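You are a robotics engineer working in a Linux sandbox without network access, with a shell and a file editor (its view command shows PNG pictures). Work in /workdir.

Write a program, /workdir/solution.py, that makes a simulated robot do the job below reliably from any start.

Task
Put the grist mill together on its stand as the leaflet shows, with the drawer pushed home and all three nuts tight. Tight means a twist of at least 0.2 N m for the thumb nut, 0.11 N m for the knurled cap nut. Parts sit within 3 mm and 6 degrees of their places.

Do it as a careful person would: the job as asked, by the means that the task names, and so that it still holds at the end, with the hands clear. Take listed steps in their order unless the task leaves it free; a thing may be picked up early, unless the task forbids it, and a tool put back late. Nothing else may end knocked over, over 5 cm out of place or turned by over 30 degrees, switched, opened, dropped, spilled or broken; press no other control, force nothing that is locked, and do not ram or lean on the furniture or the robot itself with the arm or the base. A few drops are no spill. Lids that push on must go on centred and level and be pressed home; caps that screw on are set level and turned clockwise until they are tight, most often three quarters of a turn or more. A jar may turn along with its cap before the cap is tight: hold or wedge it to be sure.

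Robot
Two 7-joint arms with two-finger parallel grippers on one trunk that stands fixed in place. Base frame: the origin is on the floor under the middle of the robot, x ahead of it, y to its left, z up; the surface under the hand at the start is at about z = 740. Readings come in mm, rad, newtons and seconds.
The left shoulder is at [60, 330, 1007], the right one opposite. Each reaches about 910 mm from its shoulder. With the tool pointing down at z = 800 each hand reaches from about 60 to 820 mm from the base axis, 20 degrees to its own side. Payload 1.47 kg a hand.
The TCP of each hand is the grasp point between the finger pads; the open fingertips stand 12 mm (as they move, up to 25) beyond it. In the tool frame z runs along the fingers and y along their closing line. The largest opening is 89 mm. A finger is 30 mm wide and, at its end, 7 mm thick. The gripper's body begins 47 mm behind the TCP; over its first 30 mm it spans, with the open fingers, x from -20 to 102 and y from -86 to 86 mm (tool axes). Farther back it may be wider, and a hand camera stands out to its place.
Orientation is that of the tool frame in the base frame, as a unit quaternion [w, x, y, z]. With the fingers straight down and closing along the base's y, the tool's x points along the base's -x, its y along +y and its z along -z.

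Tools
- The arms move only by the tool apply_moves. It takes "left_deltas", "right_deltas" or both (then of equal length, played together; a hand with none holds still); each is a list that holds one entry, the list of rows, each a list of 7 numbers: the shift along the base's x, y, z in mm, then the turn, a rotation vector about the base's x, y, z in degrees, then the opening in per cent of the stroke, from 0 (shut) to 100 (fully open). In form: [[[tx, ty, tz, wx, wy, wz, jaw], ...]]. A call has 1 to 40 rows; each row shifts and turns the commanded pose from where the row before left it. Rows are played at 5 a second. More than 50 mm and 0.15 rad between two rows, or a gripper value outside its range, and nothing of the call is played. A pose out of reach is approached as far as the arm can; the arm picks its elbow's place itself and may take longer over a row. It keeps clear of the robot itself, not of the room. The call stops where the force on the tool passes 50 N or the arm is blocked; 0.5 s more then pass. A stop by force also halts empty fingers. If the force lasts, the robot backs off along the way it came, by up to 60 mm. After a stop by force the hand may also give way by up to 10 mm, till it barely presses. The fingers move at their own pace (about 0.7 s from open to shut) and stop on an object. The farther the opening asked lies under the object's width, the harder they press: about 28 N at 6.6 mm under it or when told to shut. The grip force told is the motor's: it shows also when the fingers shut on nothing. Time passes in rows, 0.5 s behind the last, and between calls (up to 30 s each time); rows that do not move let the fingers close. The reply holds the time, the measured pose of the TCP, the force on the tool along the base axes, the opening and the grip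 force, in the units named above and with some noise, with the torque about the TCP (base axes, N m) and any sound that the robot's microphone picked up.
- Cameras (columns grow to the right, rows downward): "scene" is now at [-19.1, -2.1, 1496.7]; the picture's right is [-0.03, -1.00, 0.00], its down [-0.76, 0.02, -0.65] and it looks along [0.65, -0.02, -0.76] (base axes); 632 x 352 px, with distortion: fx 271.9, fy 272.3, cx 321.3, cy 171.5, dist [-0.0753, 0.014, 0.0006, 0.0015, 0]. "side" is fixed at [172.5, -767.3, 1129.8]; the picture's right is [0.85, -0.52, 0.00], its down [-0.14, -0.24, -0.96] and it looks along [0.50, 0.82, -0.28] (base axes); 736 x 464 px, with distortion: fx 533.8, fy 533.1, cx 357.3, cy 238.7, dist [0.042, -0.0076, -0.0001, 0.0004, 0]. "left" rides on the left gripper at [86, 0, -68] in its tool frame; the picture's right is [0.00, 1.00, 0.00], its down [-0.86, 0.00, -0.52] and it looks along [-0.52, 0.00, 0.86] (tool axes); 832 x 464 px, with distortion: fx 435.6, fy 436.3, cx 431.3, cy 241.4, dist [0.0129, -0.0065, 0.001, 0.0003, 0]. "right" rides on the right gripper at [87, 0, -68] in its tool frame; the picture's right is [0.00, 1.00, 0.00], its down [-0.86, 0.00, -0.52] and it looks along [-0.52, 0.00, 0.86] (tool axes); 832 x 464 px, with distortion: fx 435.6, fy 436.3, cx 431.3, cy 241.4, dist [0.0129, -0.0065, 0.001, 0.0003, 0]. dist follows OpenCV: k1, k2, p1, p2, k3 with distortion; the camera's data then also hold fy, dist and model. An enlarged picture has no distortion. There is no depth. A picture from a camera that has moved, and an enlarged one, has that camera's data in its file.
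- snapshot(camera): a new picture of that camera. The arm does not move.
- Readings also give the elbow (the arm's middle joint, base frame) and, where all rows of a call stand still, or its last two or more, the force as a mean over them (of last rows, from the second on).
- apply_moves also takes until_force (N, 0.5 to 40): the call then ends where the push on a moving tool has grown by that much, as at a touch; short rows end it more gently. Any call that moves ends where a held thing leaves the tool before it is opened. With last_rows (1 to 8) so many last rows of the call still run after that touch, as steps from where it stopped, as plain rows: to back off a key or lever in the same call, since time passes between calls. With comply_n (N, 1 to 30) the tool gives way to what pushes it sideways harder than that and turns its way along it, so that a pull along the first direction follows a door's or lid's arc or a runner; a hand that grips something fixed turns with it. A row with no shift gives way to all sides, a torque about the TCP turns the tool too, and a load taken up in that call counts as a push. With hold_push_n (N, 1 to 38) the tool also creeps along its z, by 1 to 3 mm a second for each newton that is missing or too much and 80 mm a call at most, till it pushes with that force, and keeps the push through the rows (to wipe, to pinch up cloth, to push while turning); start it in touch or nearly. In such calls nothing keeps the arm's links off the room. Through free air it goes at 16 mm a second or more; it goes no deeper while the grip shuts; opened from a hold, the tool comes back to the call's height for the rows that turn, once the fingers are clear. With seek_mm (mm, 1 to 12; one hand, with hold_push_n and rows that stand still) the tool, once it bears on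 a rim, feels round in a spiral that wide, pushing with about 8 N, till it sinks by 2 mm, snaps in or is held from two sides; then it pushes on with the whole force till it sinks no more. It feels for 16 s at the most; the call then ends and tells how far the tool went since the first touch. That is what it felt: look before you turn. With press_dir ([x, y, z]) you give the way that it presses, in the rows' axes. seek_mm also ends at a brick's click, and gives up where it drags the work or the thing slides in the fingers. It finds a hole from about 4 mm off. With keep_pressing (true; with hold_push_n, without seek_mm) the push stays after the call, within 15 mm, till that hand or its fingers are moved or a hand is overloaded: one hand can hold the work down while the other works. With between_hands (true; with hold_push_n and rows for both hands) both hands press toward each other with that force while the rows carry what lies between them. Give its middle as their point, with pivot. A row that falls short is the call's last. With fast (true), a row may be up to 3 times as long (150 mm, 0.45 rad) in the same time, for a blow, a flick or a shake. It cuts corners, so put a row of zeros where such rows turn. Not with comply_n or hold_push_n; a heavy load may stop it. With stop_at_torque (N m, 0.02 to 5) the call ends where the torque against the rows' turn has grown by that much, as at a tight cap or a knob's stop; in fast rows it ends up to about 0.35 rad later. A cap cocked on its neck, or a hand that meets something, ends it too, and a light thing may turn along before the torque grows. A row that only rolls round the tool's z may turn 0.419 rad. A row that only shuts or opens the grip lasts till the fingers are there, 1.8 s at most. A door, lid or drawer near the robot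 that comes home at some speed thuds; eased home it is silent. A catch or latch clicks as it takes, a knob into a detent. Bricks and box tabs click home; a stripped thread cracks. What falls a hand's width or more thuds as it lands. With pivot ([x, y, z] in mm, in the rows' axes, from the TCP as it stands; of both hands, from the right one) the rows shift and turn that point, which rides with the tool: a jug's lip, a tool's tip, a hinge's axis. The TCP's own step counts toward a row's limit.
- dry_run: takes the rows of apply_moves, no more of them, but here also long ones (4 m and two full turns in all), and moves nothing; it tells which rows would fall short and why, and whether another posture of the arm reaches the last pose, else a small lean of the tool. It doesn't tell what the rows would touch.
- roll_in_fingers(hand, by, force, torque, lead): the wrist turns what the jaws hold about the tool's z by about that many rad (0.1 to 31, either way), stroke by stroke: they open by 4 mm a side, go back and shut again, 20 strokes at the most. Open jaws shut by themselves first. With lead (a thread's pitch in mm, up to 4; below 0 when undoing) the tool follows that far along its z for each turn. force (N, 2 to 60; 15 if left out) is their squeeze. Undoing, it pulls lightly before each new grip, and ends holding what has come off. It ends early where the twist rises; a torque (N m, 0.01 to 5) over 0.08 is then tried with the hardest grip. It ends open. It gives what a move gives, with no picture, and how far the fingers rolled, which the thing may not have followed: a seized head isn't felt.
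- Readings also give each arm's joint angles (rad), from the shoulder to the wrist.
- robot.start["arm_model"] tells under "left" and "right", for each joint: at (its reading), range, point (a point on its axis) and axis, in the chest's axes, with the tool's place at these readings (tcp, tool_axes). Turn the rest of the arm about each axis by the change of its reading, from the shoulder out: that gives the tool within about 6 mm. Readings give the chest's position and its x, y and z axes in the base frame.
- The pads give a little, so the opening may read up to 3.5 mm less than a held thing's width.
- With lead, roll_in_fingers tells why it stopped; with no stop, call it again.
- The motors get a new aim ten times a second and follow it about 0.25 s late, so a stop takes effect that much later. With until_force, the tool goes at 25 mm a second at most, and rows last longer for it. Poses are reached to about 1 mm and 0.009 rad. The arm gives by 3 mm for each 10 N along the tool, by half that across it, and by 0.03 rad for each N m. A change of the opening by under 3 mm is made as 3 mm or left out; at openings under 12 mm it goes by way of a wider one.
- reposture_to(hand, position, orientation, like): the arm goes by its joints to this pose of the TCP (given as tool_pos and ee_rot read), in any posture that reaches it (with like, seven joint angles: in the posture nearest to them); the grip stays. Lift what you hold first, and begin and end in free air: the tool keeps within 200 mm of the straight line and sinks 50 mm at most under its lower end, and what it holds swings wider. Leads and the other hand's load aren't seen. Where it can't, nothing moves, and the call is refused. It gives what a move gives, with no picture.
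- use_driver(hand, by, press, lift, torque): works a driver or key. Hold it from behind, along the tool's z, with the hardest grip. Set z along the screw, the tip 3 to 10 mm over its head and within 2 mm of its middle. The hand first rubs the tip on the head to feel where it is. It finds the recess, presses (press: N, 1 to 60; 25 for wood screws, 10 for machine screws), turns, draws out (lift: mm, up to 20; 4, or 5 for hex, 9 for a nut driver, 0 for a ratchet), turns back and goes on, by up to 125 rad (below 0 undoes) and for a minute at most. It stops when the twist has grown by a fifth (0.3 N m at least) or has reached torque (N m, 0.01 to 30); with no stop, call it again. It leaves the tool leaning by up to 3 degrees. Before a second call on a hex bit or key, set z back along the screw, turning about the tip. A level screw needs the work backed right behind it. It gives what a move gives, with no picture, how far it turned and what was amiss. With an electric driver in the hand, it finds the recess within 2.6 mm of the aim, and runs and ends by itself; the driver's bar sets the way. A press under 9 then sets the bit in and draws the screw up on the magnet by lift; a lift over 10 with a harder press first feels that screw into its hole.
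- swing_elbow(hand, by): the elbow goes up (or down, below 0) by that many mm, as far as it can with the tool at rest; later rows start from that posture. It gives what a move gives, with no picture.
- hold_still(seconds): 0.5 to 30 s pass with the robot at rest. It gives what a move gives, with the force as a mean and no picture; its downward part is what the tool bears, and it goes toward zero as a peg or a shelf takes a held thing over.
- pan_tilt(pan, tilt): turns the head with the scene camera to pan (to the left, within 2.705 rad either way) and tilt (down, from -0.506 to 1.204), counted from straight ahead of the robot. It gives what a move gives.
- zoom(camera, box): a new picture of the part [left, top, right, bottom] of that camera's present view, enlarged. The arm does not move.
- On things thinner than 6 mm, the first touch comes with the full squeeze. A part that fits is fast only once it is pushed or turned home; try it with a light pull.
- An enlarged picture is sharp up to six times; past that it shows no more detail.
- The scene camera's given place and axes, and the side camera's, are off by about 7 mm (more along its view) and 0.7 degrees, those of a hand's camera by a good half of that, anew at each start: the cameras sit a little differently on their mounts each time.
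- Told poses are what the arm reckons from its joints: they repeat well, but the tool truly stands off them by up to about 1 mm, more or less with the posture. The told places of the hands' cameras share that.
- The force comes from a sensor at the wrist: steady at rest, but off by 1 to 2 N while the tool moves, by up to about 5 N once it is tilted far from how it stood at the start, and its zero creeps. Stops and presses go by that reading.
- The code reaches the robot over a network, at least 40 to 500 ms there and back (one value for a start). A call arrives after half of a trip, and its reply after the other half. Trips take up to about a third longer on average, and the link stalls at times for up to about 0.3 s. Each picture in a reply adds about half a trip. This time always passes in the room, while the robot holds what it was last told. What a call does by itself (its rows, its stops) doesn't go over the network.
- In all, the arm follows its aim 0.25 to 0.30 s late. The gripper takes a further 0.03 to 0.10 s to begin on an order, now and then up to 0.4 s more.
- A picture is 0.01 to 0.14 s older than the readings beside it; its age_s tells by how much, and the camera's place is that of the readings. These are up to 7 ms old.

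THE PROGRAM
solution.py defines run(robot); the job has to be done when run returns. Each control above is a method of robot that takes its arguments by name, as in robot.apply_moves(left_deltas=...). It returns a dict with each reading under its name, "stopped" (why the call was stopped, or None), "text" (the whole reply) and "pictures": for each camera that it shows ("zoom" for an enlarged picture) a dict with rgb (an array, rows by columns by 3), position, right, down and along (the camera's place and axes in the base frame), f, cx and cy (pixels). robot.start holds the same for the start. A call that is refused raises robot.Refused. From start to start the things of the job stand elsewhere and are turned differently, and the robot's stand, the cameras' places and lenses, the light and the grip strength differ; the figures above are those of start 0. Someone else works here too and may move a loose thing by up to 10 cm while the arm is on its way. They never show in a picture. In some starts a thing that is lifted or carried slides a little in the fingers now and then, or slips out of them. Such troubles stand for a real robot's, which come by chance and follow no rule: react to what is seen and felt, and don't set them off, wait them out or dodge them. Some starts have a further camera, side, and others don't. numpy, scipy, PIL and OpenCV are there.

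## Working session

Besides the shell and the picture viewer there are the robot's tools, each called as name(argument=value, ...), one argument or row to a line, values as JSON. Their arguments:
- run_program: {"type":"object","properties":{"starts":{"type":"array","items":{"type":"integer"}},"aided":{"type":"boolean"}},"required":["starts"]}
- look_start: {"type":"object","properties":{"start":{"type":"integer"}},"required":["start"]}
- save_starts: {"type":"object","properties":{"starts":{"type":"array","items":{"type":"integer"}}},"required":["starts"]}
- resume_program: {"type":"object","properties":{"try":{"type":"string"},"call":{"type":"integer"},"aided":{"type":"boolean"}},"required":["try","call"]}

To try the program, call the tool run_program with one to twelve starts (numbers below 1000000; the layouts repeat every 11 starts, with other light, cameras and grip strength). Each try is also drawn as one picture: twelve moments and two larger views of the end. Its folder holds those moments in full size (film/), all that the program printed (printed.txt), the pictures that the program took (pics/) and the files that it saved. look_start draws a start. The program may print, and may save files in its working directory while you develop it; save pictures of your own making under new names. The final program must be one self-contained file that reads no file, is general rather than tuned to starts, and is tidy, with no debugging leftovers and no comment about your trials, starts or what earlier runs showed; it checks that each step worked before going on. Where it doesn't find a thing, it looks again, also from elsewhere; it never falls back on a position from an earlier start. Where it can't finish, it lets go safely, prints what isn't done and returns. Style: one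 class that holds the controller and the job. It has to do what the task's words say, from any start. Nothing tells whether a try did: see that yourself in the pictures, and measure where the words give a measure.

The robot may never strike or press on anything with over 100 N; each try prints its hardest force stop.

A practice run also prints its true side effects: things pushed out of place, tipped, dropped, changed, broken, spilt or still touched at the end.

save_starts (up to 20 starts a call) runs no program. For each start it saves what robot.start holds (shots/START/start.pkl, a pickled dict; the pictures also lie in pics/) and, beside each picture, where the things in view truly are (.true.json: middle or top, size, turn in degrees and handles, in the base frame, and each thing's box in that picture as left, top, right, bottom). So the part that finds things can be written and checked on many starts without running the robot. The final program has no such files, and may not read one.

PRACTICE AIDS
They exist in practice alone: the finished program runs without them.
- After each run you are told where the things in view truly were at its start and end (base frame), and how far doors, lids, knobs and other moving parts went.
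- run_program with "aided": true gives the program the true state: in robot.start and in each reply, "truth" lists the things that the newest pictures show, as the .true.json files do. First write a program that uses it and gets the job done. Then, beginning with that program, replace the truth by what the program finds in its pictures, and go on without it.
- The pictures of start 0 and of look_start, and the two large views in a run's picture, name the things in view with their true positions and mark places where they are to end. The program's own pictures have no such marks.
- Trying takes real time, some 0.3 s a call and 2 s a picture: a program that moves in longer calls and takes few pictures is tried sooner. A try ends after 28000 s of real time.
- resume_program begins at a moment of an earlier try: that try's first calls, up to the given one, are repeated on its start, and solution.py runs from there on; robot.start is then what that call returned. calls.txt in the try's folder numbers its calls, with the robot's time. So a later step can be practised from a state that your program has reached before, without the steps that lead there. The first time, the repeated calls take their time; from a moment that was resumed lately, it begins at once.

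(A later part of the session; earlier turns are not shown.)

```bash
cd /workdir; cat src/c_models.py src/e_plan.py
```

```text
# ---------------------------------------------------------------- the parts, each with its origin under its axis

def grips(width, floor, height, yaws=(0,), places=((0, 0),), fits=True, flat=False):
    """Ways to pinch a part, each along the y of a frame: the fingertips bear on it at about that height and stay above floor.

    A grip that isn't good enough to fit the part with still serves to move it about the table.
    """
    return [Record(width=width, frame=upright(x, y, height, yaw), depth=height - floor, fits=fits, flat=flat)
            for x, y in places for yaw in yaws]


def tilts(*angles, about=(0, 1, 0)):
    """Ways other than upright in which a part can lie."""
    return [spin(angle * np.array(about)) for angle in angles]


WARM, COOL = 1, -1
STUD = 66.0
HEX_YAWS = (0, 15, 30, 45)
ALL_YAWS = range(0, 180, 15)

STAND_POSTS = [tube(0, 8, 12, 8.2)] + [tube(0, 112, 4, 0, 0, s * STUD) for s in BOTH]
STAND = shape(
    [block(-54, 54, -82, 82, -8, 0), block(-68, 54, -81, 81, -58, -52), *STAND_POSTS]
    + [block(-52, 52, s * 43.4, s * 79.5, -52, -8) for s in BOTH],
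    [oblong(-54, 54, -82, 82, 0, 24), circle(11.4, 8), circle(9.1, 8)]
    + [circle(5.35, 0, 19.5 * x, 19.5 * y, 14) for x, y in ((1, 0), (-1, 0), (0, 1), (0, -1))]
    + [circle(2.9, 113, 0, s * STUD, 10) for s in BOTH],
    [(3.95, 3, 99, 0, s * STUD) for s in BOTH], tint=WARM, period=360)

KNOB = shift(-47.5, 0, 22) @ spin([0, -90, 0])
DRAWER = shape(
    [block(-47.5, 47.5, s * 39.3, s * 42.2, 0, 39.6) for s in BOTH]
    + [block(s * 44.5, s * 47.5, -42, 42, 0, 39.6) for s in BOTH] + [block(-47, 47, -42, 42, 0, 3)]
    + moved(KNOB, [tube(0, 9, 5), tube(9, 19, 8.7)]),
    [oblong(-47.5, 47.5, -42.2, 42.2, 39.6), oblong(-44.3, 44.5, -39.3, 39.3, 39.6), oblong(-47.5, 47.5, -42.2, 42.2, 0),
     placed(KNOB, np.vstack([circle(8.3, 19.3, count=48), circle(8.9, 9)] + [lines([(0, s * 8.9, 9), (0, s * 8.9, 18)]) for s in BOTH]))]
    + [lines([(x, y, 0), (x, y, 39.6)], 6) for x in (-47.3, 47.3) for y in (-42, 42)],
    tint=WARM, period=360, rests=tilts(180, 90) + tilts(90, -90, about=(1, 0, 0)),
    grips=grips(3, 20, 30, (0, 180), [(-25, 40.7), (-25, -40.7)], flat=True) + grips(84.4, 12, 20, (0, 180), fits=False)
    + grips(3, 20, 30, (0, 180), [(20, 40.7), (20, -40.7)], fits=False) + grips(3, 20, 30, (90, 270), [(46, 0)], fits=False))

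SIEVE = shape(
    [tube(0, 10.5, 28, 25.5), tube(0, 2.6, 28, 12.65)],
    [circle(28, 10.5), circle(25.5, 10.5), circle(12.65, 2.6), circle(12.65, 0), circle(28, 0)], [(28, 0, 10.5)],
    tint=COOL, period=0, rests=tilts(180, 90), grips=grips(56, 1.3, 6))

BUSH = shape(
    [tube(8, 15.3, 10.95, 6.2), tube(0, 8, 7.85, 6.2), tube(14.8, 16, 10.35, (6.2, 7.3))],
    [circle(10.95, 15.3), circle(7.3, 16), circle(6.1, 14.8), circle(10.95, 8), circle(7.85, 0.5), circle(6.3, 0)],
    [(10.95, 8, 15), (7.85, 1, 8)], tint=WARM, period=0, rests=tilts(180, 90, 67), grips=grips(21.9, 9.3, 12.3))

SPINDLE = shape(
    [tube(0, 15, 6), tube(15, 19, 10), tube(19, 67, 7.2), tube(67, 117, 6), tube(117, 126.4, 4.1), tube(126.4, 136, 3)],
    [circle(10, 19), circle(10, 15), circle(5.7, 116.6, count=18), circle(2, 136, count=8), circle(5.7, 0, count=18),
     hex_prism(14, 19, 67), hex_prism(8, 117, 126.4)], [(6, 1, 15), (6, 67, 116), (3, 127, 135)],
    tint=COOL, period=60, rests=tilts(92, 79, 105), grips=grips(12, 70, 88, HEX_YAWS) + grips(12, 97, 107, HEX_YAWS, fits=False))

CONE = shape(
    [tube(0, 7, 18.6, 7), tube(7, 22, (18.6, 11.8), 7)],
    [lines(hexagon(14.45, 22), 10, True), lines(hexagon(14.45, 0), 10, True), circle(11.8, 22), circle(18.8, 6), circle(18.8, 0)],
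    [(18.9, 0, 6), ((18.8, 11.9), 7, 22)], tint=COOL, period=60, rests=tilts(180, 116), grips=grips(37.6, 1.0, 4, HEX_YAWS))

WORM = shape(
    [tube(0, 24, 10.5, 7)] + [tube(z - 1, z + 1, 13.5, 7) for z in (3, 15.5)],
    [lines(hexagon(14.45, z), 10, True) for z in (0.2, 23.8)] + [circle(10.5, 23.8), circle(10.5, 0.2), circle(13.9, 16.5)],
    [(10.5, 0, 24)], tint=COOL, period=60, reversible=True, rests=tilts(90), grips=grips(27.8, 2, 12, HEX_YAWS))

HOUSING = shape(
    [tube(0, 35.9, 33.3, 28.7), tube(19, 23, 33, 22.9)] + [block(s * 31, s * 79.6, -12, 12, 0, 7) for s in BOTH],
    [circle(radius, 35.9, count=22, arc=(start + 13, start + 167)) for radius in (33.3, 28.7) for start in (90, 270)]
    + [circle(22.9, 23), circle(33.3, 0), circle(28.7, 0)] + [circle(4.2, 7, s * STUD, 0, 16) for s in BOTH]
    + [lines([(s * 33, 12, z), (s * 79.6, 12, z), (s * 79.6, -12, z), (s * 33, -12, z)]) for s in BOTH for z in (0, 7)],
    [(33.3, 8, 26)], tint=WARM, period=180, rests=tilts(180) + [spin([0, s * 16, 0]) @ spin([90, 0, 0]) for s in BOTH],
    grips=grips(66.6, 9, 20, ALL_YAWS) + grips(24, 0.7, 3.5, (0, 180), [(58, 0)], fits=False)
    + grips(8.8, 25, 31, (90, 270), [(28.9, 0)], fits=False))

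RING = shape(
    [tube(0, 22, 28.45, (19, 24.9))] + [block(-5.4, 5.4, s * 27, s * 33, 5.9, 12.2) for s in BOTH],
    [circle(28.45, 22), circle(24.9, 22), circle(28.45, 0), circle(20.5, 0)]
    + [lines([(-5.4, s * 28, z), (-5.4, s * 33, z), (5.4, s * 33, z), (5.4, s * 28, z)], 6)
       for s in BOTH for z in (5.9, 12.2)],
    [(28.45, 0, 22)], tint=COOL, period=180, rests=tilts(180, 90), grips=grips(56.9, 13.3, 17.5, ALL_YAWS))

HOPPER = shape(
    [tube(0, 10, 32, 29.15), tube(10, 36, (32, 49), (29.15, 47.4)), tube(36, 47, 49, 47.4)],
    [circle(49, 47, count=48), circle(47.4, 47, count=48), circle(32, 0), circle(29.15, 0), circle(49, 36)],
    [(49, 36, 47), (32, 0, 10), ((32, 49), 10, 36)], tint=COOL, period=0, rests=tilts(180, 90, 65),
    grips=grips(4, 38, 42.5, (0, 180), [(0, 47)]) + grips(64, 0.7, 2, fits=False))

SLEEVE = shape(
    [tube(0, 83.6, 7.85, 4.5)], [circle(7.4, 83.4, count=24), circle(4.5, 82.6, count=24), circle(7.1, 0, count=24)],
    [(7.72, 0, 83)], tint=0, period=0, reversible=True, rests=tilts(90, 76), grips=grips(16, 62, 73) + grips(16, 40, 50, fits=False))

BAR = shape(
    [block(-80, 80, -14, 14, 0, 7.7)],
    [oblong(-79.9, 79.9, -13.9, 13.9, z) for z in (0, 7.7)] + [circle(8.4, 7.7, count=24)]
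    + [circle(4.5, 7.7, s * STUD, 0, 16) for s in BOTH],
    tint=WARM, period=180, reversible=True, rests=[],
    grips=grips(28, 0.5, 4, flat=True) + grips(28, 0.5, 4, (0, 180), [(45, 0)], fits=False))

NUT = shape(
    [tube(4, 13, 13, 4.1), tube(0, 4, 9.9, 4.1)],
    [circle(12.8, 13), circle(4.1, 13, count=24), circle(13.3, 3.9), circle(9.9, 0), circle(4.1, 0, count=24)],
    [(13.35, 4, 12), (9.9, 0, 4)], tint=WARM, period=0, rests=tilts(180, 90), grips=grips(26.6, 3, 8))

CRANK = shape(
    [tube(0, 10, 11, 4), block(8, 76, -7, 7, 2.5, 7), tube(7, 24, (7, 10), 0, 70), tube(24, 38, 11.3, 0, 70)],
    [circle(11, 10), circle(11, 0), circle(11.35, 33.2, 70)] + [lines(hexagon(8.4, z, 30), 6, True) for z in (0, 10)]
    + [lines([(9, 7.1, z), (75.8, 7.1, z), (75.8, -7.1, z), (9, -7.1, z)], 14) for z in (2.5, 6.5)],
    [(11, 0, 10), ((7, 8), 9, 16, 70, 0), ((8, 11.3), 16, 22, 70, 0), (11.35, 23, 33, 70, 0)], tint=COOL, period=360,
    rests=tilts(-159) + tilts(79, -79, about=(1, 0, 0)),
    grips=grips(14, 1.0, 4.5, (0, 180), [(30, 0)], flat=True) + grips(22, 1.0, 5, (0, 160, 180, 200), fits=False)
    + grips(22.6, 21, 29, range(0, 360, 30), [(70, 0)], fits=False))

CAP = shape(
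    [tube(3.6, 13.7, 10.6), tube(0, 3.6, 7.85, 3.2)],
    [circle(10.25, 13.55), circle(10.8, 3.4), circle(8, 0), circle(3.5, 0, count=18)], [(10.95, 3.6, 12.7), (8, 0, 3.6)],
    tint=WARM, period=0, rests=tilts(180, 90, 50), grips=grips(22, 3, 8))

TABLE = 740.0
STAND_HEIGHT = 58.0

# The room as it lies round the stand: the side wall, the leaning leaflet and the next bench's things.
WALL = 560.0
FURNITURE = ([block(135 + 12 * step, 330, 95, WALL, -58, -28 + 30 * step) for step in range(7)]
             + [block(-170, 150, -900, -487, -58, 0), block(150, 400, -900, -590, -58, 170),
                block(400, 450, -900, WALL, -58, 190), block(-12, 12, -103, 103, -58, -52)])
DRAWER_LANE = block(-188, -54, -68, 68, -58, 0)

# The rack that the long parts come on, and their places on it.
RACK_SLOTS = [(BAR, upright(0, 0, 16)), (SLEEVE, upright(-60, 56, 8)), (SLEEVE, upright(-10, 56, 8)),
              (SPINDLE, upright(50, 56, 8, 90))]
RACK_POSTS = ([tube(8, 23, 14, 6.3, 50, 56)] + [tube(8, 30, 3.5, 0, x, 56) for x in (-60, -10)]
              + [block(x - 3, x + 3, -19, 19, 8, 16) for x in (-40, 40)])
RACK = shape(
    [block(-90, 90, -28, 82.6, 0, 8), *RACK_POSTS],
    [oblong(-90, 90, -28, 82.6, 8, 48)] + [placed(slot, kind.edges) for kind, slot in RACK_SLOTS[:3]], tint=0, period=360)


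def layer(height):
    return block(0, 1300, -1000, 900, TABLE, TABLE + height)


def step(name, kind, seat, free, stop=0.0, press=3.0, pitch=0.0, torque=0.0):
    """A part's seat on the stand, and the heights over it at which the part comes free and at which the hand stops.

    The hand presses so much farther to feel the seat. A nut rests at the stop until it is screwed down.
    """
    return Record(name=name, kind=kind, seat=seat, free=free, stop=stop, press=press, pitch=pitch, torque=torque)


CRANK_YAW = -30
LEAFLET = [
    step("drawer", DRAWER, upright(-4, 0, -52), 45),
    step("sieve ring", SIEVE, upright(0, 0, 0), 8),
    step("lower bush", BUSH, upright(0, 0, 0), 11, stop=2.5, press=5),
    step("spindle", SPINDLE, upright(0, 0, 1), 40),
    step("cone burr", CONE, upright(0, 0, 20), 117),
    step("feed worm", WORM, upright(0, 0, 42), 95),
    step("burr housing", HOUSING, upright(0, 0, 0, 90), 137),
    step("ring burr", RING, upright(0, 0, 23, 90), 113),
    step("hopper", HOPPER, upright(0, 0, 36), 101),
    step("left sleeve", SLEEVE, upright(0, STUD, 8), 105, stop=16, press=0),
    step("right sleeve", SLEEVE, upright(0, -STUD, 8), 105, stop=16, press=0),
    step("bridge bar", BAR, upright(0, 0, 92, 90), 45),
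    step("left thumb nut", NUT, upright(0, STUD, 100), 13, stop=7.5, pitch=1.25, torque=0.33),
    step("right thumb nut", NUT, upright(0, -STUD, 100), 13, stop=7.5, pitch=1.25, torque=0.33),
    step("upper bush", BUSH, upright(0, 0, 92), 45),
    step("crank", CRANK, upright(0, 0, 117, CRANK_YAW), 20),
    step("cap nut", CAP, upright(0, 0, 127), 10, stop=6.3, pitch=1.0, torque=0.2),
]
ROTOR = (SPINDLE, CONE, WORM, CRANK)
LANKY = (SPINDLE, SLEEVE)


# ---------------------------------------------------------------- the hand's shape and the room it needs

FULL_OPENING = 89.0
CAMERA_IN_TOOL = shift(86.5, 0, -67.5) @ spin([0, -31.15, 0]) @ turn(90)
MARGINS = (0, 2, 4, 7, 11, 16, 24)
MAP_CORNER, MAP_SIZE = np.array([100, -950]), (1100, 1750)
LINK_RADIUS = 55
LOW = 60
HOVER = 60.0
TRUNK = [block(-100, 10, -45, 45, 0, 1600)] + [tube(0, 1080, 65, 0, 60, s * 330) for s in BOTH]
HAND_CENTRES = np.array([(0, 0, -150), (80, 0, -85), (0, 0, -20)])


def fingertip(width):
    """How far the fingertips stand beyond the TCP."""
    return math.sqrt(55 ** 2 - (width / 2 - 8.5) ** 2) - 29.6


def fingers(width, tip):
    half = width / 2
    return [block(-15, 15, s * half, s * (half + thick), tip - back, tip - front)
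            for s in BOTH for thick, front, back in ((7, 0, 10), (13, 10, 40))]


def hand_body(width):
    tip, half = fingertip(width), width / 2
    links = [block(-across, across, s * inner, s * outer, tip - back, tip - front) for s in BOTH
             for across, inner, outer, front, back in ((15, half + 4, half + 24, 37, 72), (8, half + 20, half + 40, 48, 85),
                                                       (8, 45, half + 50, 58, 105))]
    return links + [block(-23, 30, -52, 52, -80, -47), block(-37, 37, -52, 52, -150, -80), tube(-260, -150, 42),
                    block(-56, -32, -17, 17, -120, -83), block(82, 112, -14, 14, -98, -66),
                    block(36, 62, -7, 7, -128, -102), block(62, 90, -7, 7, -112, -86)]


@functools.lru_cache(maxsize=None)
def hand_points(width, shut_to):
    """Points on the hand; the fourth column is 0 for those that may come close to what lies under them."""
    return np.vstack([np.insert(skin(fingers(width, fingertip(shut_to)), 6), 3, 0, 1),
                      np.insert(skin(hand_body(width), 11), 3, 1, 1)])


def opening_for(width):
    return min(FULL_OPENING, round(width + 14))


def grip_pose(grip, lean, share=0.5):
    """The tool in the part's frame, with the grip's point at some share of the pads' lowest stretch."""
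    sin, cos = math.sin(math.radians(abs(lean))), math.cos(math.radians(lean))
    across = share * min(30, grip.depth / max(sin, 1e-9))
    on_pad = shift(math.copysign(1, lean) * (15 - across), 0, fingertip(grip.width) - (grip.depth - across * sin) / cos)
    return grip.frame @ hand_down(0, lean) @ inverse(on_pad)


def grips_offered(part, skews=(0,)):
    """The grips on a part. If it lies, those with about a level closing line, tipped to face upward and turned by the skews."""
    if standing(part.pose):
        return part.kind.grips
    floor, offered = max(TABLE, carry(part.pose, part.kind.hull)[:, 2].min()), {}
    frames = [(grip, part.pose @ one @ grip.frame) for grip in part.kind.grips for one in symmetries(part.kind)]
    frames.sort(key=lambda pair: abs(pair[1][2, 1]))
    for (grip, frame), skew in itertools.product(frames, skews):
        slope, tipped = abs(frame[2, 1]), pitch_of(frame)
        key, local, width = (grip, skew, round(tipped / 30) % 12), grip.frame @ spin([0, tipped, 0]) @ turn(skew), grip.width
        if key in offered or slope > abs(frames[0][1][2, 1]) + 0.3:
            continue
        if skew:
            along, across, _ = np.abs(carry(inverse(local), part.kind.hull)).T
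            width = 4 * math.ceil(across[along < 22].max() / 2)
        depth = frame[2, 3] - floor - 1.2 - slope * (width / 2 + 14) - max(0, fingertip(grip.width) - fingertip(min(width, FULL_OPENING)))
        if depth > 1.5 and width < FULL_OPENING - 4:
            offered[key] = Record(width=width, frame=local, depth=min(8, depth), fits=grip.fits and not skew, flat=grip.flat and not skew)
    return list(offered.values())


def can_pinch(kind, grip, hold, entry):
    """Whether the open hand gets to a hold from so far back along its fingers, and shuts there, without meeting the part."""
    wide, shut = (hand_points(width, grip.width)[:, :3] for width in (opening_for(grip.width), grip.width + 2))
    return distance(kind.solids, carry(hold, np.vstack([wide, wide - [0, 0, entry], shut]))).min() > 0.3


def clamped(in_hand, grip):
    """A held part's pose in the tool; flat faces lie midway between the jaws and parallel to them."""
    if not grip.flat:
        return in_hand
    frame = in_hand @ grip.frame
    (x, y, z), normal = frame[:3, 3], frame[:3, 1] * np.sign(frame[1, 1])
    return shift(x, 0, z) @ spin_onto(normal, [0, 1, 0]) @ shift(-x, -y, -z) @ in_hand


def placings(kind, hold, points, spots):
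    """Poses in which a part in some hold can be let go at the spots, with costs: nearly upright, or else as it can rest."""
    middle, releases = shift(*extent(kind, np.eye(4))[0] * [1, 1, 0]), []
    level = turn(math.degrees(math.atan2(hold[1, 1], hold[0, 1])))[:3, 0]
    bases = [np.eye(4)] + [spin_onto(hold[:3, 1], level)] * int(abs(hold[2, 1]) > 0.15)
    for base, tip in itertools.product(bases, {s * tip for tip in (0, 20, 35, 50, 65, 80, 90, 120, 150, 180) for s in BOTH}):
        pose = lying(kind, middle @ spin(tip * level) @ base @ inverse(middle), 0)
        drop = max(0, 0.4 - (carry(pose @ hold, points[:, :3])[:, 2] - 4 * points[:, 3]).min())
        tumble = min(abs(tilt_of(pose) - tilt_of(rest)) for rest in [np.eye(4), *kind.rests]) if tilt_of(pose) > 62 else 0
        if drop < 8:
            releases.append((tilt_of(pose) / 2 + tumble + drop + 1 + (pose @ hold)[2, 2], shift(z=drop) @ pose))
    releases.sort(key=lambda release: release[0])
    turns = [one for one in symmetries(kind) if one[2, 2] > 0][::2 if kind.period == 0 else 1]
    return [(cost + spot.cost, spot.pose @ one @ pose) for cost, pose in releases[:3] for spot in spots for one in turns]


def viewpoint(point, yaw, lean, reach):
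    """The tool pose from which its camera looks at a point from that far away."""
    pose = hand_down(yaw, lean)
    return shift(*(point - carry(pose @ CAMERA_IN_TOOL, [0, 0, reach]))) @ pose


def terrain(solids, wall):
    """Maps of the solids' height over the table, widened by each margin and by a link's radius; the tall solids; the wall's y."""
    heights = np.zeros(MAP_SIZE, np.uint8)
    skins = [(skin([solid], 5 if solid.radii is not None else 1e3), solid) for solid in solids]
    for points, solid in sorted(skins, key=lambda pair: pair[0][:, 2].max()):
        top = int(np.clip(points[:, 2].max() - TABLE + 0.3, 0, 255))
        corners = np.round((points[:, :2] - MAP_CORNER)[:, ::-1]).astype(np.int32)
        if solid.radii is not None and solid.radii[1].min() > 20 and solid.pose[2, 2] > 0.99:
            outer, inner = solid.radii[0].max(), solid.radii[1].min()
            centre = np.round((solid.pose[:2, 3] - MAP_CORNER)[::-1]).astype(int)
            cv2.circle(heights, tuple(map(int, centre)), round((outer + inner) / 2), top, round(outer - inner))
        else:
            cv2.fillConvexPoly(heights, cv2.convexHull(corners), top)
    maps = [heights]
    for growth in np.diff(MARGINS):
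        maps.append(cv2.dilate(maps[-1], cv2.getStructuringElement(cv2.MORPH_ELLIPSE, (2 * growth + 1,) * 2)))
    low = cv2.dilate(np.minimum(heights, LOW), np.ones((2 * LINK_RADIUS + 1,) * 2, np.uint8))
    return Record(maps=maps, low=low, tall=[solid for points, solid in skins if points[:, 2].max() > TABLE + LOW], wall=wall)


def map_cells(points):
    x, y = (np.clip(points[..., k] - MAP_CORNER[k] + 0.5, 0, MAP_SIZE[k] - 1).astype(int) for k in (0, 1))
    return x * MAP_SIZE[1] + y


def hand_clearance(room, tools, points):
    """For each tool pose, the widest margin that its points keep from the terrain and the wall; -1 if they touch."""
    world = points[:, :3] @ tools[:, :3, :3].transpose(0, 2, 1) + tools[:, None, :3, 3]
    cells, height, beside = map_cells(world), world[..., 2] - TABLE, room.wall - 8 - world[..., 1].max(1)
    clearance = np.full(len(tools), -1)
    for margin, heights in zip(MARGINS, room.maps):
        clearance[(height - margin * points[:, 3] > heights.ravel()[cells]).all(1) & (beside > margin)] = margin
    return clearance


def lift_for(room, part):
    """How far a part has to rise to be clear of what stands within its outline."""
    points = carry(part.pose, part.kind.hull)
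    within = points.mean(0) + np.linspace(0, 1, 5)[:, None, None] * (points - points.mean(0))
    return max(HOVER, TABLE + room.maps[1].ravel()[map_cells(within)].max() + 15 - points[:, 2].min())


def arm_solids(arm, joints):
    tools, points, _ = forward(arm, joints)
    shoulder, elbow, wrist = points[0, [1, 3, 5]]
    return rod(shoulder, elbow, 60) + rod(elbow, wrist, 55) + moved(tools[0], [block(-70, 125, -100, 100, -310, 30)])


def arm_clearance(room, arm, joints):
    """For each row of joint angles, how far the links stay from the terrain and the wall, and they and the hand from the robot."""
    tools, points, axes = forward(arm, joints)
    elbow, wrist = points[:, 3], points[:, 5]
    links = [(elbow, 72 * axes[:, 3]), (wrist, 42 * axes[:, 5])]
    links += [(elbow + share * (wrist - elbow), 30 * axes[:, 3]) for share in (0.3, 0.55, 0.8)]
    centres = np.stack([point + side * across for side in (-1, 0, 1) for point, across in links], 1)
    hand = HAND_CENTRES @ tools[:, :3, :3].transpose(0, 2, 1) + tools[:, None, :3, 3]
    gaps = np.hstack([distance(room.tall, centres), distance(arm.keep_out, np.hstack([centres, hand])),
                      centres[..., 2] - TABLE - room.low.ravel()[map_cells(centres)], room.wall - centres[..., 1]])
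    return gaps.min(1) - LINK_RADIUS


def short_legs(arm, start, goal):
    """Postures on the joints' even way to a goal, so close together that the tool stays near the straight line between them."""
    path = forward(arm, np.linspace(start, goal, 11))[0][:, :3, 3]
    strayed, dipped = np.linalg.norm(path - np.linspace(path[0], path[-1], 11), axis=1).max(), path[[0, -1], 2].min() - path[:, 2].min()
    if strayed < 120 and dipped < 25:
        return [goal]
    return short_legs(arm, start, (start + goal) / 2) + short_legs(arm, (start + goal) / 2, goal)


def posture_cost(joints):
    """How near the arm is to being stretched out, folded up, or at the end of its wrist roll."""
    elbow, roll = joints[:, 3], np.abs(joints[:, 6])
    return 10 * np.abs(elbow - np.clip(elbow, 0.8, 2.55)) + 4 * np.maximum(roll - 2.6, 0) + np.where(roll > 2.96, np.inf, 0)


def clearance_cost(clearance):
    return np.where(clearance < 2, np.inf, np.interp(clearance, (2, 4, 7, 11, 16), (9, 4, 1.5, 0.4, 0)))


def stances(room, arm, tools, points, lift):
    """What it costs to take each of some tool poses, by room and reach, and the posture that far above it."""
    flat = tools.reshape(-1, 4, 4)
    least = clearance_cost(hand_clearance(room, flat, points))
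    costs, joints = np.full(len(flat), np.inf), np.zeros((len(flat), 7))
    for swivel in (0, 0.5, -0.5, 1.0, -1.0):
        trial = np.flatnonzero(least + abs(swivel) + 0.5 < costs)
        if not len(trial):
            break
        high, reached = postures(arm, shift(z=lift) @ flat[trial], swivel)
        low, also = solve(arm, flat[trial], high, 12)
        trial, high, low = (values[reached & also] for values in (trial, high, low))
        if len(trial):
            gap = arm_clearance(room, arm, np.vstack([high, low])).reshape(2, -1).min(0)
            total = least[trial] + np.maximum(posture_cost(high), posture_cost(low)) + abs(swivel) + clearance_cost((gap - 8) / 2)
            better = total < costs[trial]
            costs[trial[better]], joints[trial[better]] = total[better], high[better]
    return costs.reshape(tools.shape[:-2]), joints.reshape(*tools.shape[:-2], 7)
```

```bash
cd /workdir; cat dev/wrap.py; cat dev/at.py; cat dev/lib.py; cat dev/ctx.sh; ls runs/029_start79 | head -20; grep -v '^#' runs/029_start79/log.txt | cut -c1-200 | head -80
```

```text
import pickle, time, os, traceback, sys, types
sys.modules['devmod'] = types.ModuleType('devmod'); sys.modules['devmod'].Record = Record; Record.__module__ = 'devmod'
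np.set_printoptions(precision=2, suppress=True, linewidth=200)
def fmt(T): return '%s r%s' % (T[:3, 3].round(1), rotation_between(np.eye(4), T).round(1))
KINDS = dict(drawer=DRAWER, sieve=SIEVE, bush=BUSH, spindle=SPINDLE, cone=CONE, worm=WORM, housing=HOUSING, ring=RING, hopper=HOPPER, sleeve=SLEEVE, bar=BAR, cap=CAP, nut=NUT, crank=CRANK, rack=RACK)
def name_of(kind): return next(n for n, k in KINDS.items() if k is kind)
LOG = open('log.txt', 'a', buffering=1)
def log(*a): LOG.write(' '.join(map(str, a)) + '\n')
real_print = print
def print(*a): log('PRINT', *a); real_print('#%d' % Dev.me.n, *a)
real_refine = refine
def refine(view, model, pose, spread, *a, **k):
    r = real_refine(view, model, pose, spread, *a, **k)
    if Dev.me.loud:
        log('    fit %s %.2f d %s' % ('stand' if model is STAND else name_of(model), r.score, fmt(shift(*(r.pose - pose)[:3, 3]) @ spin(rotation_between(pose, r.pose)))))
        Dev.me.fits.append(('stand' if model is STAND else name_of(model), r.pose, r.score))
    return r


real_pin = pin_down
def pin_down(views, kind, point):
    R = real_pin(views, kind, point); r = max(R, key=lambda f: f.evidence); log('    pin %s score %.2f ev %.1f %s' % (name_of(kind), r.score, r.evidence, fmt(r.pose))); return R


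class Packer(pickle.Pickler):
    def persistent_id(self, obj):
        if isinstance(obj, Record):
            for n, k in KINDS.items():
                if k is obj: return ('k', n)
            for i, s in enumerate(LEAFLET):
                if s is obj: return ('s', i)
class Unpacker(pickle.Unpickler):
    def persistent_load(self, pid): return KINDS[pid[1]] if pid[0] == 'k' else LEAFLET[pid[1]]


class Dev(Mill):
    n = 0
    tag = 'start'
    truth = []
    loud = False
    meta = None
    skip = 0

    def __init__(self, robot):
        Dev.me = self; self.fits = []
        Mill.__init__(self, robot)

    def call(self, control, **a):
        try:
            r = Mill.call(self, control, **a)
        except self.robot.Refused as e:
            log('REFUSED', control, e); raise
        self.n += 1
        h = a.get('hand') or a.get('camera') or ('left' if 'left_deltas' in a else 'right')
        if control in ('snapshot', 'zoom'):
            self.last_picture = list(r['pictures'].values())[0]
            if 'truth' in r: self.truth = r['truth']
        elif control not in ('hold_still', 'dry_run', 'pan_tilt'):
            rows = a.get(h + '_deltas', [[]])[0]
            opts = ','.join('%s=%s' % (k[:7], v) for k, v in a.items() if 'deltas' not in k and k not in ('hand', 'position', 'orientation', 'like'))
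            log('#%d t%.0f %s %s%s %s -> %s w%.1f F%s j7 %.2f %s' % (self.n, r['time_s'], control[:5], h[0], np.sum(rows, 0)[:6].round(1) if rows else '', opts, self.tool(h)[:3, 3].round(1), r[h + '_gripper_width'], r[h + '_ft_force'], r[h + '_joint angles'][6], (str(np.array(r[h + '_joint angles'])[:6]) if control == 'reposture_to' else '') + (r['stopped'] or '').replace('the force on the tool changed by as much as was asked; the commanded pose now lies on the row\'s line, as far along as the tool got', 'TOUCH')))
        if control not in ('snapshot', 'zoom', 'dry_run'):
            extra = [l for l in r['text'].split('\n') if not l.startswith(('left_', 'right_', 'time_s', 'chest', 'head', 'stopped', 'stops so far', 'truth')) and 'joints allow' not in l and l.strip()]
            if extra: log('     TEXT', extra)
        return r

    def flush(self):
        if self.meta:
            slim = lambda p: p and Record(**{k: v for k, v in vars(p).items() if k != 'matches'})
            self.meta.update(loose=[slim(p) for p in self.meta['loose']], rack=slim(self.meta['rack']), fitted={n: slim(p) for n, p in self.meta['fitted'].items()})
            with open('%04d.pkl' % self.meta['n'], 'wb') as f: Packer(f).dump(self.meta)
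        self.meta = None

    def look(self, hand, *a, **k):
        self.flush()
        view = Mill.look(self, hand, *a, **k)
        self.fits = []
        self.meta = dict({k: v for k, v in self.last_picture.items() if k != 'rgb'}, n=self.n, tag=self.tag, hand=hand, tool=view.tool, camera=view.camera, w=self.opening(hand), mount=self.mounts[hand], stand=self.stand, truth=self.truth,
                         held=self.held[hand] and Record(**vars(self.held[hand])), fits=self.fits, loose=[Record(**vars(p)) for p in self.loose], fitted={n: Record(**vars(p)) for n, p in self.fitted.items()}, rack=self.rack)
        log('#%d look %s' % (self.n, hand))
        load = self.held[hand]
        for t in self.truth if load else ():
            c = extent(load.kind, view.tool @ load.in_hand)[0]
            if name_of(load.kind) in t['name'] and np.linalg.norm(c - t['centre']) < 40: log('    TRUTH held', t['name'], np.array(t['centre']) - c, 'yaw', t['yaw'], 'tilt', t['tilt'])
        return view

    def quiet(name):
        def method(self, *a, **k):
            was, self.loud = self.loud, False; t = time.process_time()
            try: return getattr(Mill, name)(self, *a, **k)
            finally:
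                self.loud = was
                log('== %s %s %.0fs cpu; stand %s; missing %s;' % (name, a, time.process_time() - t, fmt(self.stand), [name_of(k) for k in self.missing()][:5]), ', '.join('%s %s %.2f' % (name_of(p.kind), fmt(p.pose), getattr(p, 'score', 0)) for p in (self.loose if name == 'survey' else self.loose[-1:])))
        return method
    survey, calibrate, find_stand, examine = quiet('survey'), quiet('calibrate'), quiet('find_stand'), quiet('examine')

    def fetch(self, planner):
        plan = Mill.fetch(self, planner)
        log('== fetched %s %s lean %d cost %.1f width %.1f' % (name_of(plan.part.kind), plan.hand, plan.lean, plan.cost, plan.grip.width))
        return plan

    def actions(self):
        self.names = [name for name, _ in Mill.actions(self)]
        return Mill.actions(self)[self.skip:]

    def persist(self, name, action):
        self.tag, self.loud, self.skip = name, True, self.names.index(name)
        log('==== %s (call %d)' % (name, self.n))
        self.checkpoint()
        return Mill.persist(self, name, action)

    def checkpoint(self):
        for p in self.parts() + [self.rack] * bool(self.rack): vars(p).pop('matches', None)
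        state = {k: v for k, v in vars(self).items() if k not in ('robot', 'last_picture', 'readings', 'truth', 'meta', 'fits')}
        with open('state_%04d.pk' % self.n, 'wb') as f: Packer(f).dump(state)


def restore(robot, cls=Dev):
    import base64, io
    m = cls.__new__(cls); m.__dict__.update(Unpacker(io.BytesIO(base64.b64decode(STATE))).load()); m.robot = robot; m.readings = robot.start
    Dev.me = m; m.fits = []
    return m


def run(robot):
    m = restore(robot) if 'STATE' in globals() else Dev(robot)
    try: m.assemble()
    except Exception: log(traceback.format_exc()); raise
    finally: m.flush()
    real_print('calls', m.n, 'cpu %.0f' % time.process_time())
"""A Mill without a robot, in the state of a logged look."""
import sys; sys.path.insert(0,'/workdir/dev')
from lib import *
def state_at(run, call=9999):
    d=rundir(run); f=[f for f in sorted(glob.glob(d+'/state_*.pk')) if int(f[-7:-3])<=call][-1]
    m=Mill.__new__(Mill); m.__dict__.update(Unpacker(open(f,'rb')).load())
    for a in m.arms.values():
        if not hasattr(a,'limits'): a.limits=np.array(a.range)+[.1,-.1] if hasattr(a,'range') else np.stack([a.low,a.high],1); a.limits[3,1]=ELBOW_FOLD
    p=meta(looks(run,0,call)[-1]); m.loose,m.fitted,m.stand=p['loose'],p['fitted'],p['stand']; m.ready={}; m.rest_at(m.rests)
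    return m
def part_of(m,name,k=0): return [p for p in m.loose if p.kind is KINDS[name]][k]
def explain(m,part,spots=None):
    room=m.room(m.parts(part)); offered=grips_offered(part); hover=lift_for(room,part); entry=0 if standing(part.pose) else 20
    spots=spots or list(m.free_spots(part))
    print(name_of(part.kind),fmt(part.pose),'grips',len(offered),'hover',hover)
    for lean in LEANS:
        out=[]
        for g in offered:
            hold=grip_pose(g,lean)
            if not can_pinch(part.kind,g,hold,entry): continue
            pts=hand_points(opening_for(g.width),g.width); swept=np.vstack([pts,pts-[0,0,entry,0]])
            tools=part.pose@symmetries(part.kind)@hold
            hc=hand_clearance(room,tools,swept).max()
            if hc<0: continue
            c=[stances(room,m.arms[h],tools,swept,hover)[0].min() for h in SIDES]
            pl=placings(part.kind,hold,pts,spots)
            out.append((min(c),hc,min([x[0] for x in pl],default=np.inf)))
        print(' lean',lean,'n',len(out),'best (pick,clear,place)',[tuple(np.round(o,1).tolist()) for o in sorted(out,key=lambda o:o[0]+o[2])[:3]])
import glob, sys, pickle, time, json, os, re
exec(compile(''.join(open(f).read() for f in sorted(glob.glob('/workdir/src/[a-y]_*.py'))), '/tmp/all.py', 'exec'))
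open('/tmp/all.py', 'w').write(''.join(open(f).read() for f in sorted(glob.glob('/workdir/src/[a-y]_*.py'))))
from PIL import Image
np.set_printoptions(precision=2, suppress=True, linewidth=200)
def fmt(T): return '%s rot%s' % (T[:3, 3].round(2), rotation_between(np.eye(4), T).round(2))
class Unpacker(pickle.Unpickler):
    def find_class(self, module, name): return Record if name in ('Record', 'SimpleNamespace') else super().find_class(module, name)
    def persistent_load(self, pid): return KINDS[pid[1]] if pid[0] == 'k' else LEAFLET[pid[1]]
def rundir(run): return glob.glob('/workdir/runs/%s' % run.replace('_', '_start') if 'start' not in run else '/workdir/runs/' + run)[0]
@functools.lru_cache(None)
def pic_index(d): return [(f, json.load(open(f))) for f in sorted(glob.glob(d + '/pics/*.json')) if 'true' not in f]
def meta(f): return Unpacker(open(f, 'rb')).load()
def looks(run, a=0, b=9999): return [f for f in sorted(glob.glob(rundir(run) + '/[0-9]*.pkl')) if a <= int(os.path.basename(f)[:4]) <= b]
def load(f, n=None):
    if n is not None: f = '%s/%04d.pkl' % (rundir(f), n)
    p = meta(f)
    if 'rgb' not in p:
        num = lambda g: int(os.path.basename(g).split('_')[0])
        c = [g for g, j in pic_index(os.path.dirname(f)) if abs(j['f'] - p['f']) < .11 and np.abs(np.array(j['position']) - p['position']).max() < .11]
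        p['rgb'] = np.array(Image.open(min(c, key=lambda g: abs(num(g) - p['n']))[:-4] + 'png').convert('RGB'))
    elif p['rgb'].ndim < 3: p['rgb'] = cv2.imdecode(p['rgb'], 1)
    v = view_of(p); v.rgb = np.clip(np.exp(v.image) - 25, 0, 255).astype(np.uint8) if 'dist' in p else p['rgb']; v.pic = p; v.name = f.split('/')[-2].replace('start', '') + ':' + f.split('/')[-1][:-4]; v.hand = p.get('hand')
    if 'camera' in p: v.camera = p['camera']; v.tool = p['tool']
    if 'w' in p:
        g = p['w']; v.screens = moved(p['tool'], [block(-16, 16, s * (g / 2 - .5), s * (g / 2 + 14), -50, fingertip(g) + 1) for s in BOTH])
    return v
def around(v, point, r, size=320):
    c = project(v, np.array(point, float)); k = size / 2 / (r * magnification(v, np.array(point, float)))
    im = v.rgb.astype(float); im = (255 * np.clip(im / np.percentile(im, 99), 0, 1) ** 0.7).astype(np.uint8)
    im = cv2.warpAffine(im, np.array([[k, 0, size / 2 - c[0] * k], [0, k, size / 2 - c[1] * k]]), (size, size), flags=cv2.INTER_CUBIC)
    cv2.putText(im, v.name, (4, 14), 0, 0.45, (255, 255, 0), 1); return im
def overlay(v, items, crop=None, size=None, colours=((0,255,0),(255,0,255),(0,200,255))):
    im = v.rgb.astype(float); im = (255 * np.clip(im / np.percentile(im, 99), 0, 1) ** 0.7).astype(np.uint8).copy()
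    P = [visible_edges(v, m, pose)[1] for m, pose in items]; A = np.array([[1., 0, 0], [0, 1, 0]])
    if crop:
        px = np.vstack(P) if P else []
        c, r = ((px.max(0) + px.min(0)) / 2, (px.max(0) - px.min(0)).max() / 2 * 1.15 + 20) if len(px) else (np.array(im.shape[1::-1]) / 2, 232)
        k = crop / 2 / r; A = np.array([[k, 0, crop / 2 - c[0] * k], [0, k, crop / 2 - c[1] * k]]); size = (crop, crop)
    elif size: A = A * size[0] / im.shape[1]
    if size:
        if A[0,0] < .8: im = cv2.GaussianBlur(im, (0,0), .4 / A[0,0])
        im = cv2.warpAffine(im, A, size, flags=cv2.INTER_LINEAR)
    for i, px in enumerate(P):
        for p in px @ A[:, :2].T + A[:, 2]: cv2.circle(im, (int(p[0] * 16), int(p[1] * 16)), 12, colours[i % len(colours)], -1, cv2.LINE_AA, 4)
    im = im.copy(); cv2.putText(im, getattr(v, 'name', ''), (4, 14), 0, 0.45, (255, 255, 0), 1)
    return im
def sheet(ims, cols, out='/workdir/v/a.png'):
    H = max(i.shape[0] for i in ims); W = max(i.shape[1] for i in ims)
    ims = [np.pad(i, ((0, H - i.shape[0]), (0, W - i.shape[1]), (0, 0))) for i in ims]
    while len(ims) % cols: ims.append(ims[0] * 0)
    Image.fromarray(np.vstack([np.hstack(ims[i:i + cols]) for i in range(0, len(ims), cols)])).save(out)
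KINDS = dict(drawer=DRAWER, sieve=SIEVE, bush=BUSH, spindle=SPINDLE, cone=CONE, worm=WORM, housing=HOUSING, ring=RING, hopper=HOPPER, sleeve=SLEEVE, bar=BAR, cap=CAP, nut=NUT, crank=CRANK, rack=RACK)
def kind_of(name): return next(k for n, k in KINDS.items() if n in name)
def name_of(kind): return next(n for n, k in KINDS.items() if k is kind)
def on_plane(view, pixel, point, normal):
    ray = view.camera[:3, :3] @ np.linalg.solve(view.lens, [*pixel, 1.0])
    return view.camera[:3, 3] + ray * ((point - view.camera[:3, 3]) @ normal) / (ray @ normal)
#!/bin/bash
# ctx.sh run call before after
awk -v c="$2" -v b="${3:-12}" -v a="${4:-3}" '{ if (match($0,/^#[0-9]+/)) n=substr($0,2,RLENGTH-1)+0; if (n>=c-b && n<=c+a) print }' /workdir/runs/$1/log.txt | grep -v '^#[0-9]* look' | cut -c1-${W:-230}
0003.pkl
0008.pkl
0011.pkl
0014.pkl
0017.pkl
0020.pkl
0023.pkl
0027.pkl
0033.pkl
0036.pkl
0039.pkl
0042.pkl
0045.pkl
0048.pkl
0052.pkl
0057.pkl
0060.pkl
0063.pkl
0066.pkl
0069.pkl
==== find the stand (call 0)
== find_stand () 0s cpu; stand [627.5 -27.7 798. ] r[ 0.  -0.   0.1]; missing ['drawer', 'sieve', 'bush', 'spindle', 'cone']; 
==== gauge the cameras (call 3)
== calibrate () 3s cpu; stand [628.  -29.6 798. ] r[ 0.  -0.   0.1]; missing ['drawer', 'sieve', 'bush', 'spindle', 'cone']; 
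==== find the parts (call 52)
== survey (0,) 19s cpu; stand [628.  -29.6 798. ] r[ 0.  -0.   0.1]; missing []; drawer [339.8 310.6 740. ] r[   0.     0.  -153.2] 0.60, sieve [685.6 128.8 740. ] r[-0.   0.  -2.7] 0.71, bush [ 689.5
==== fit the drawer (call 86)
    fit cone 0.63 d [-0.4 -0.2 -0. ] r[-0.  -0.  -1.9]
    fit cone 0.68 d [ 0.4  0.  -0. ] r[-0.  -0.  -0.1]
== fetched cone right lean 0 cost 2.5 width 37.6
    TRUTH held cone burr [ 0.3  -0.97 -0.1 ] yaw 91.0 tilt 0
    fit cone 0.67 d [-0.   0.1 -0. ] r[ 0.1 -0.  -0. ]
    fit cone 0.67 d [-0.   0.1 -0. ] r[ 0.1 -0.1 -0. ]
    fit cone 0.67 d [-0.1  0.1 -0.1] r[ 0.1 -0.1 -0. ]
    fit crank 0.68 d [ 0.4 -0.4  0. ] r[-0.  0.  0.]
    fit crank 0.71 d [ 0.3 -0.1  0. ] r[-0.   0.  -0.2]
PRINT fit the drawer: the part slipped out of the fingers
    pin crank score 0.72 ev 135.0 [721.2  21.5 750.8] r[-72.9  26.9 -27.3]
== examine (array([761. ,   6.5, 740. ]),) 59s cpu; stand [628.  -29.6 798. ] r[ 0.  -0.   0.1]; missing []; crank [721.2  21.5 750.8] r[-72.9  26.9 -27.3] 0.00
== survey (0,) 64s cpu; stand [628.  -29.6 798. ] r[ 0.  -0.   0.1]; missing []; drawer [339.8 310.6 740. ] r[   0.     0.  -153.2] 0.60, sieve [685.6 128.8 740. ] r[-0.   0.  -2.7] 0.71, bush [ 689.5
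    fit drawer 0.68 d [-0.3 -0.2  0. ] r[ 0.  -0.   0.5]
    fit drawer 0.59 d [-0.1  0.1  0. ] r[ 0.  -0.   0.1]
== fetched drawer left lean -10 cost 6.0 width 3.0
    TRUTH held grits drawer [-0.31  0.16  0.13] yaw -90.0 tilt 0
    fit drawer 0.68 d [ 0.1 -0.3  0.2] r[-0.3  0.1 -0. ]
    fit drawer 0.63 d [0.2 0.  0.5] r[ 0.1 -0.1  0. ]
    fit drawer 0.63 d [0.2 0.  0.5] r[ 0.1 -0.1 -0. ]
    fit stand 0.64 d [0. 0. 0.] r[-0. -0.  0.]
==== fit the sieve ring (call 198)
    fit sieve 0.79 d [0.4 0.6 0. ] r[ 0. -0. -0.]
    fit sieve 0.77 d [-0.1 -0.   0. ] r[ 0. -0. -0.]
== fetched sieve left lean 0 cost 0.4 width 56.0
    TRUTH held sieve ring [-0.04 -0.84  0.15] yaw 81.0 tilt 0
    fit sieve 0.73 d [ 0.  -0.1  0.1] r[ 0.3 -0.1  0. ]
    fit sieve 0.74 d [ 0.  -0.   0.2] r[ 0.6 -0.2  0. ]
    fit sieve 0.75 d [-0.2 -0.4  0.6] r[ 0.3 -0.1  0. ]
    fit stand 0.92 d [-0.1 -0.1 -0. ] r[ 0.  0. -0.]
    fit sieve 0.76 d [-0.   0.1  0. ] r[ 0. -0. -0.]
==== fit the lower bush (call 225)
    fit bush 0.77 d [-0.3  0.1  0. ] r[ 0. -0. -0.]
    fit bush 0.81 d [-0.  0.  0.] r[ 0. -0. -0.]
== fetched bush right lean 0 cost 0.4 width 21.9
    TRUTH held brass bush [-0.83 -0.4  -0.01] yaw 59.0 tilt 1
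    fit bush 0.78 d [0. 0. 0.] r[ 0.1 -0.1  0. ]
    fit bush 0.79 d [0.1 0.2 0.1] r[ 0.7 -0.5  0. ]
    fit bush 0.79 d [0.1 0.1 0.1] r[ 0.7 -0.5  0. ]
    fit stand 0.79 d [ 0.2 -0.3  0. ] r[0.  0.  0.1]
    fit bush 0.76 d [ 0.2 -0.1  0. ] r[ 0. -0. -0.]
==== fit the spindle (call 252)
    fit spindle 0.76 d [-0.2 -0.4 -0. ] r[ 0.  -0.   4.8]
    fit spindle 0.82 d [ 0.  -0.3  0. ] r[ 0.   0.  -0.2]
== fetched spindle right lean 0 cost 0.0 width 12.0
    TRUTH held mill spindle [-0.29 -1.25 -0.3 ] yaw -88.0 tilt 0
    fit spindle 0.85 d [-0.2  0.1  0.1] r[0.1 0.3 0.2]
    fit spindle 0.86 d [-0.4 -0.1  0.5] r[-0.   0.3  0.2]
    fit spindle 0.86 d [-0.5 -0.4  1.3] r[0.3 0.2 0.2]
    fit stand 0.77 d [0.  0.1 0. ] r[0. 0. 0.]
    fit spindle 0.73 d [ 0.1  0.5 -0. ] r[ 0.  -0.   2.2]
==== fit the cone burr (call 278)
    fit cone 0.64 d [0.3 0.3 0. ] r[ 0.  -0.  -0.1]
    fit cone 0.68 d [ 0.1 -0.   0. ] r[ 0.  -0.   0.1]
== fetched cone right lean -48 cost 4.4 width 37.6
REFUSED reposture_to it found no way there; nothing moved
    TRUTH held cone burr [ 0.68 -0.39  0.15] yaw -88.0 tilt 0
    fit cone 0.66 d [-0.  -0.1  0. ] r[-0.  0. -0.]
    fit cone 0.62 d [-0.  -0.  -0.6] r[-0.  -0.2 -0. ]
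    fit cone 0.65 d [-0.1 -0.1  0.2] r[-0.1  0.2 -0. ]
    fit stand 0.72 d [-0.3  0.4  0. ] r[ 0. -0. -0.]
    fit cone 0.51 d [0.1 0.5 0. ] r[-0.  -0.  -0.1]
==== fit the feed worm (call 306)
    fit worm 0.89 d [0.1 0.3 0. ] r[-0.  -0.  -0.1]
    fit worm 0.92 d [0.1 0.2 0. ] r[-0.  -0.   0.1]
    fit worm 0.83 d [0.  0.4 0. ] r[-0.  -0.  -0.1]
== fetched worm right lean -42 cost 5.0 width 27.8
    TRUTH held feed worm [0.47 0.21 0.3 ] yaw 20.0 tilt 1
    fit worm 0.71 d [0.  0.1 0.1] r[ 0.   0.2 -0. ]
    fit worm 0.72 d [-0.   0.1  0.9] r[ 0.   0.4 -0. ]
    fit worm 0.66 d [1.  0.1 1.4] r[ 0.  -1.9 -0.1]
    fit stand 0.80 d [-0.2  0.1 -0. ] r[ 0. -0.  0.]
     TEXT ['the right tool went since the first touch: [0.4, 0.1, -24.5]']
```

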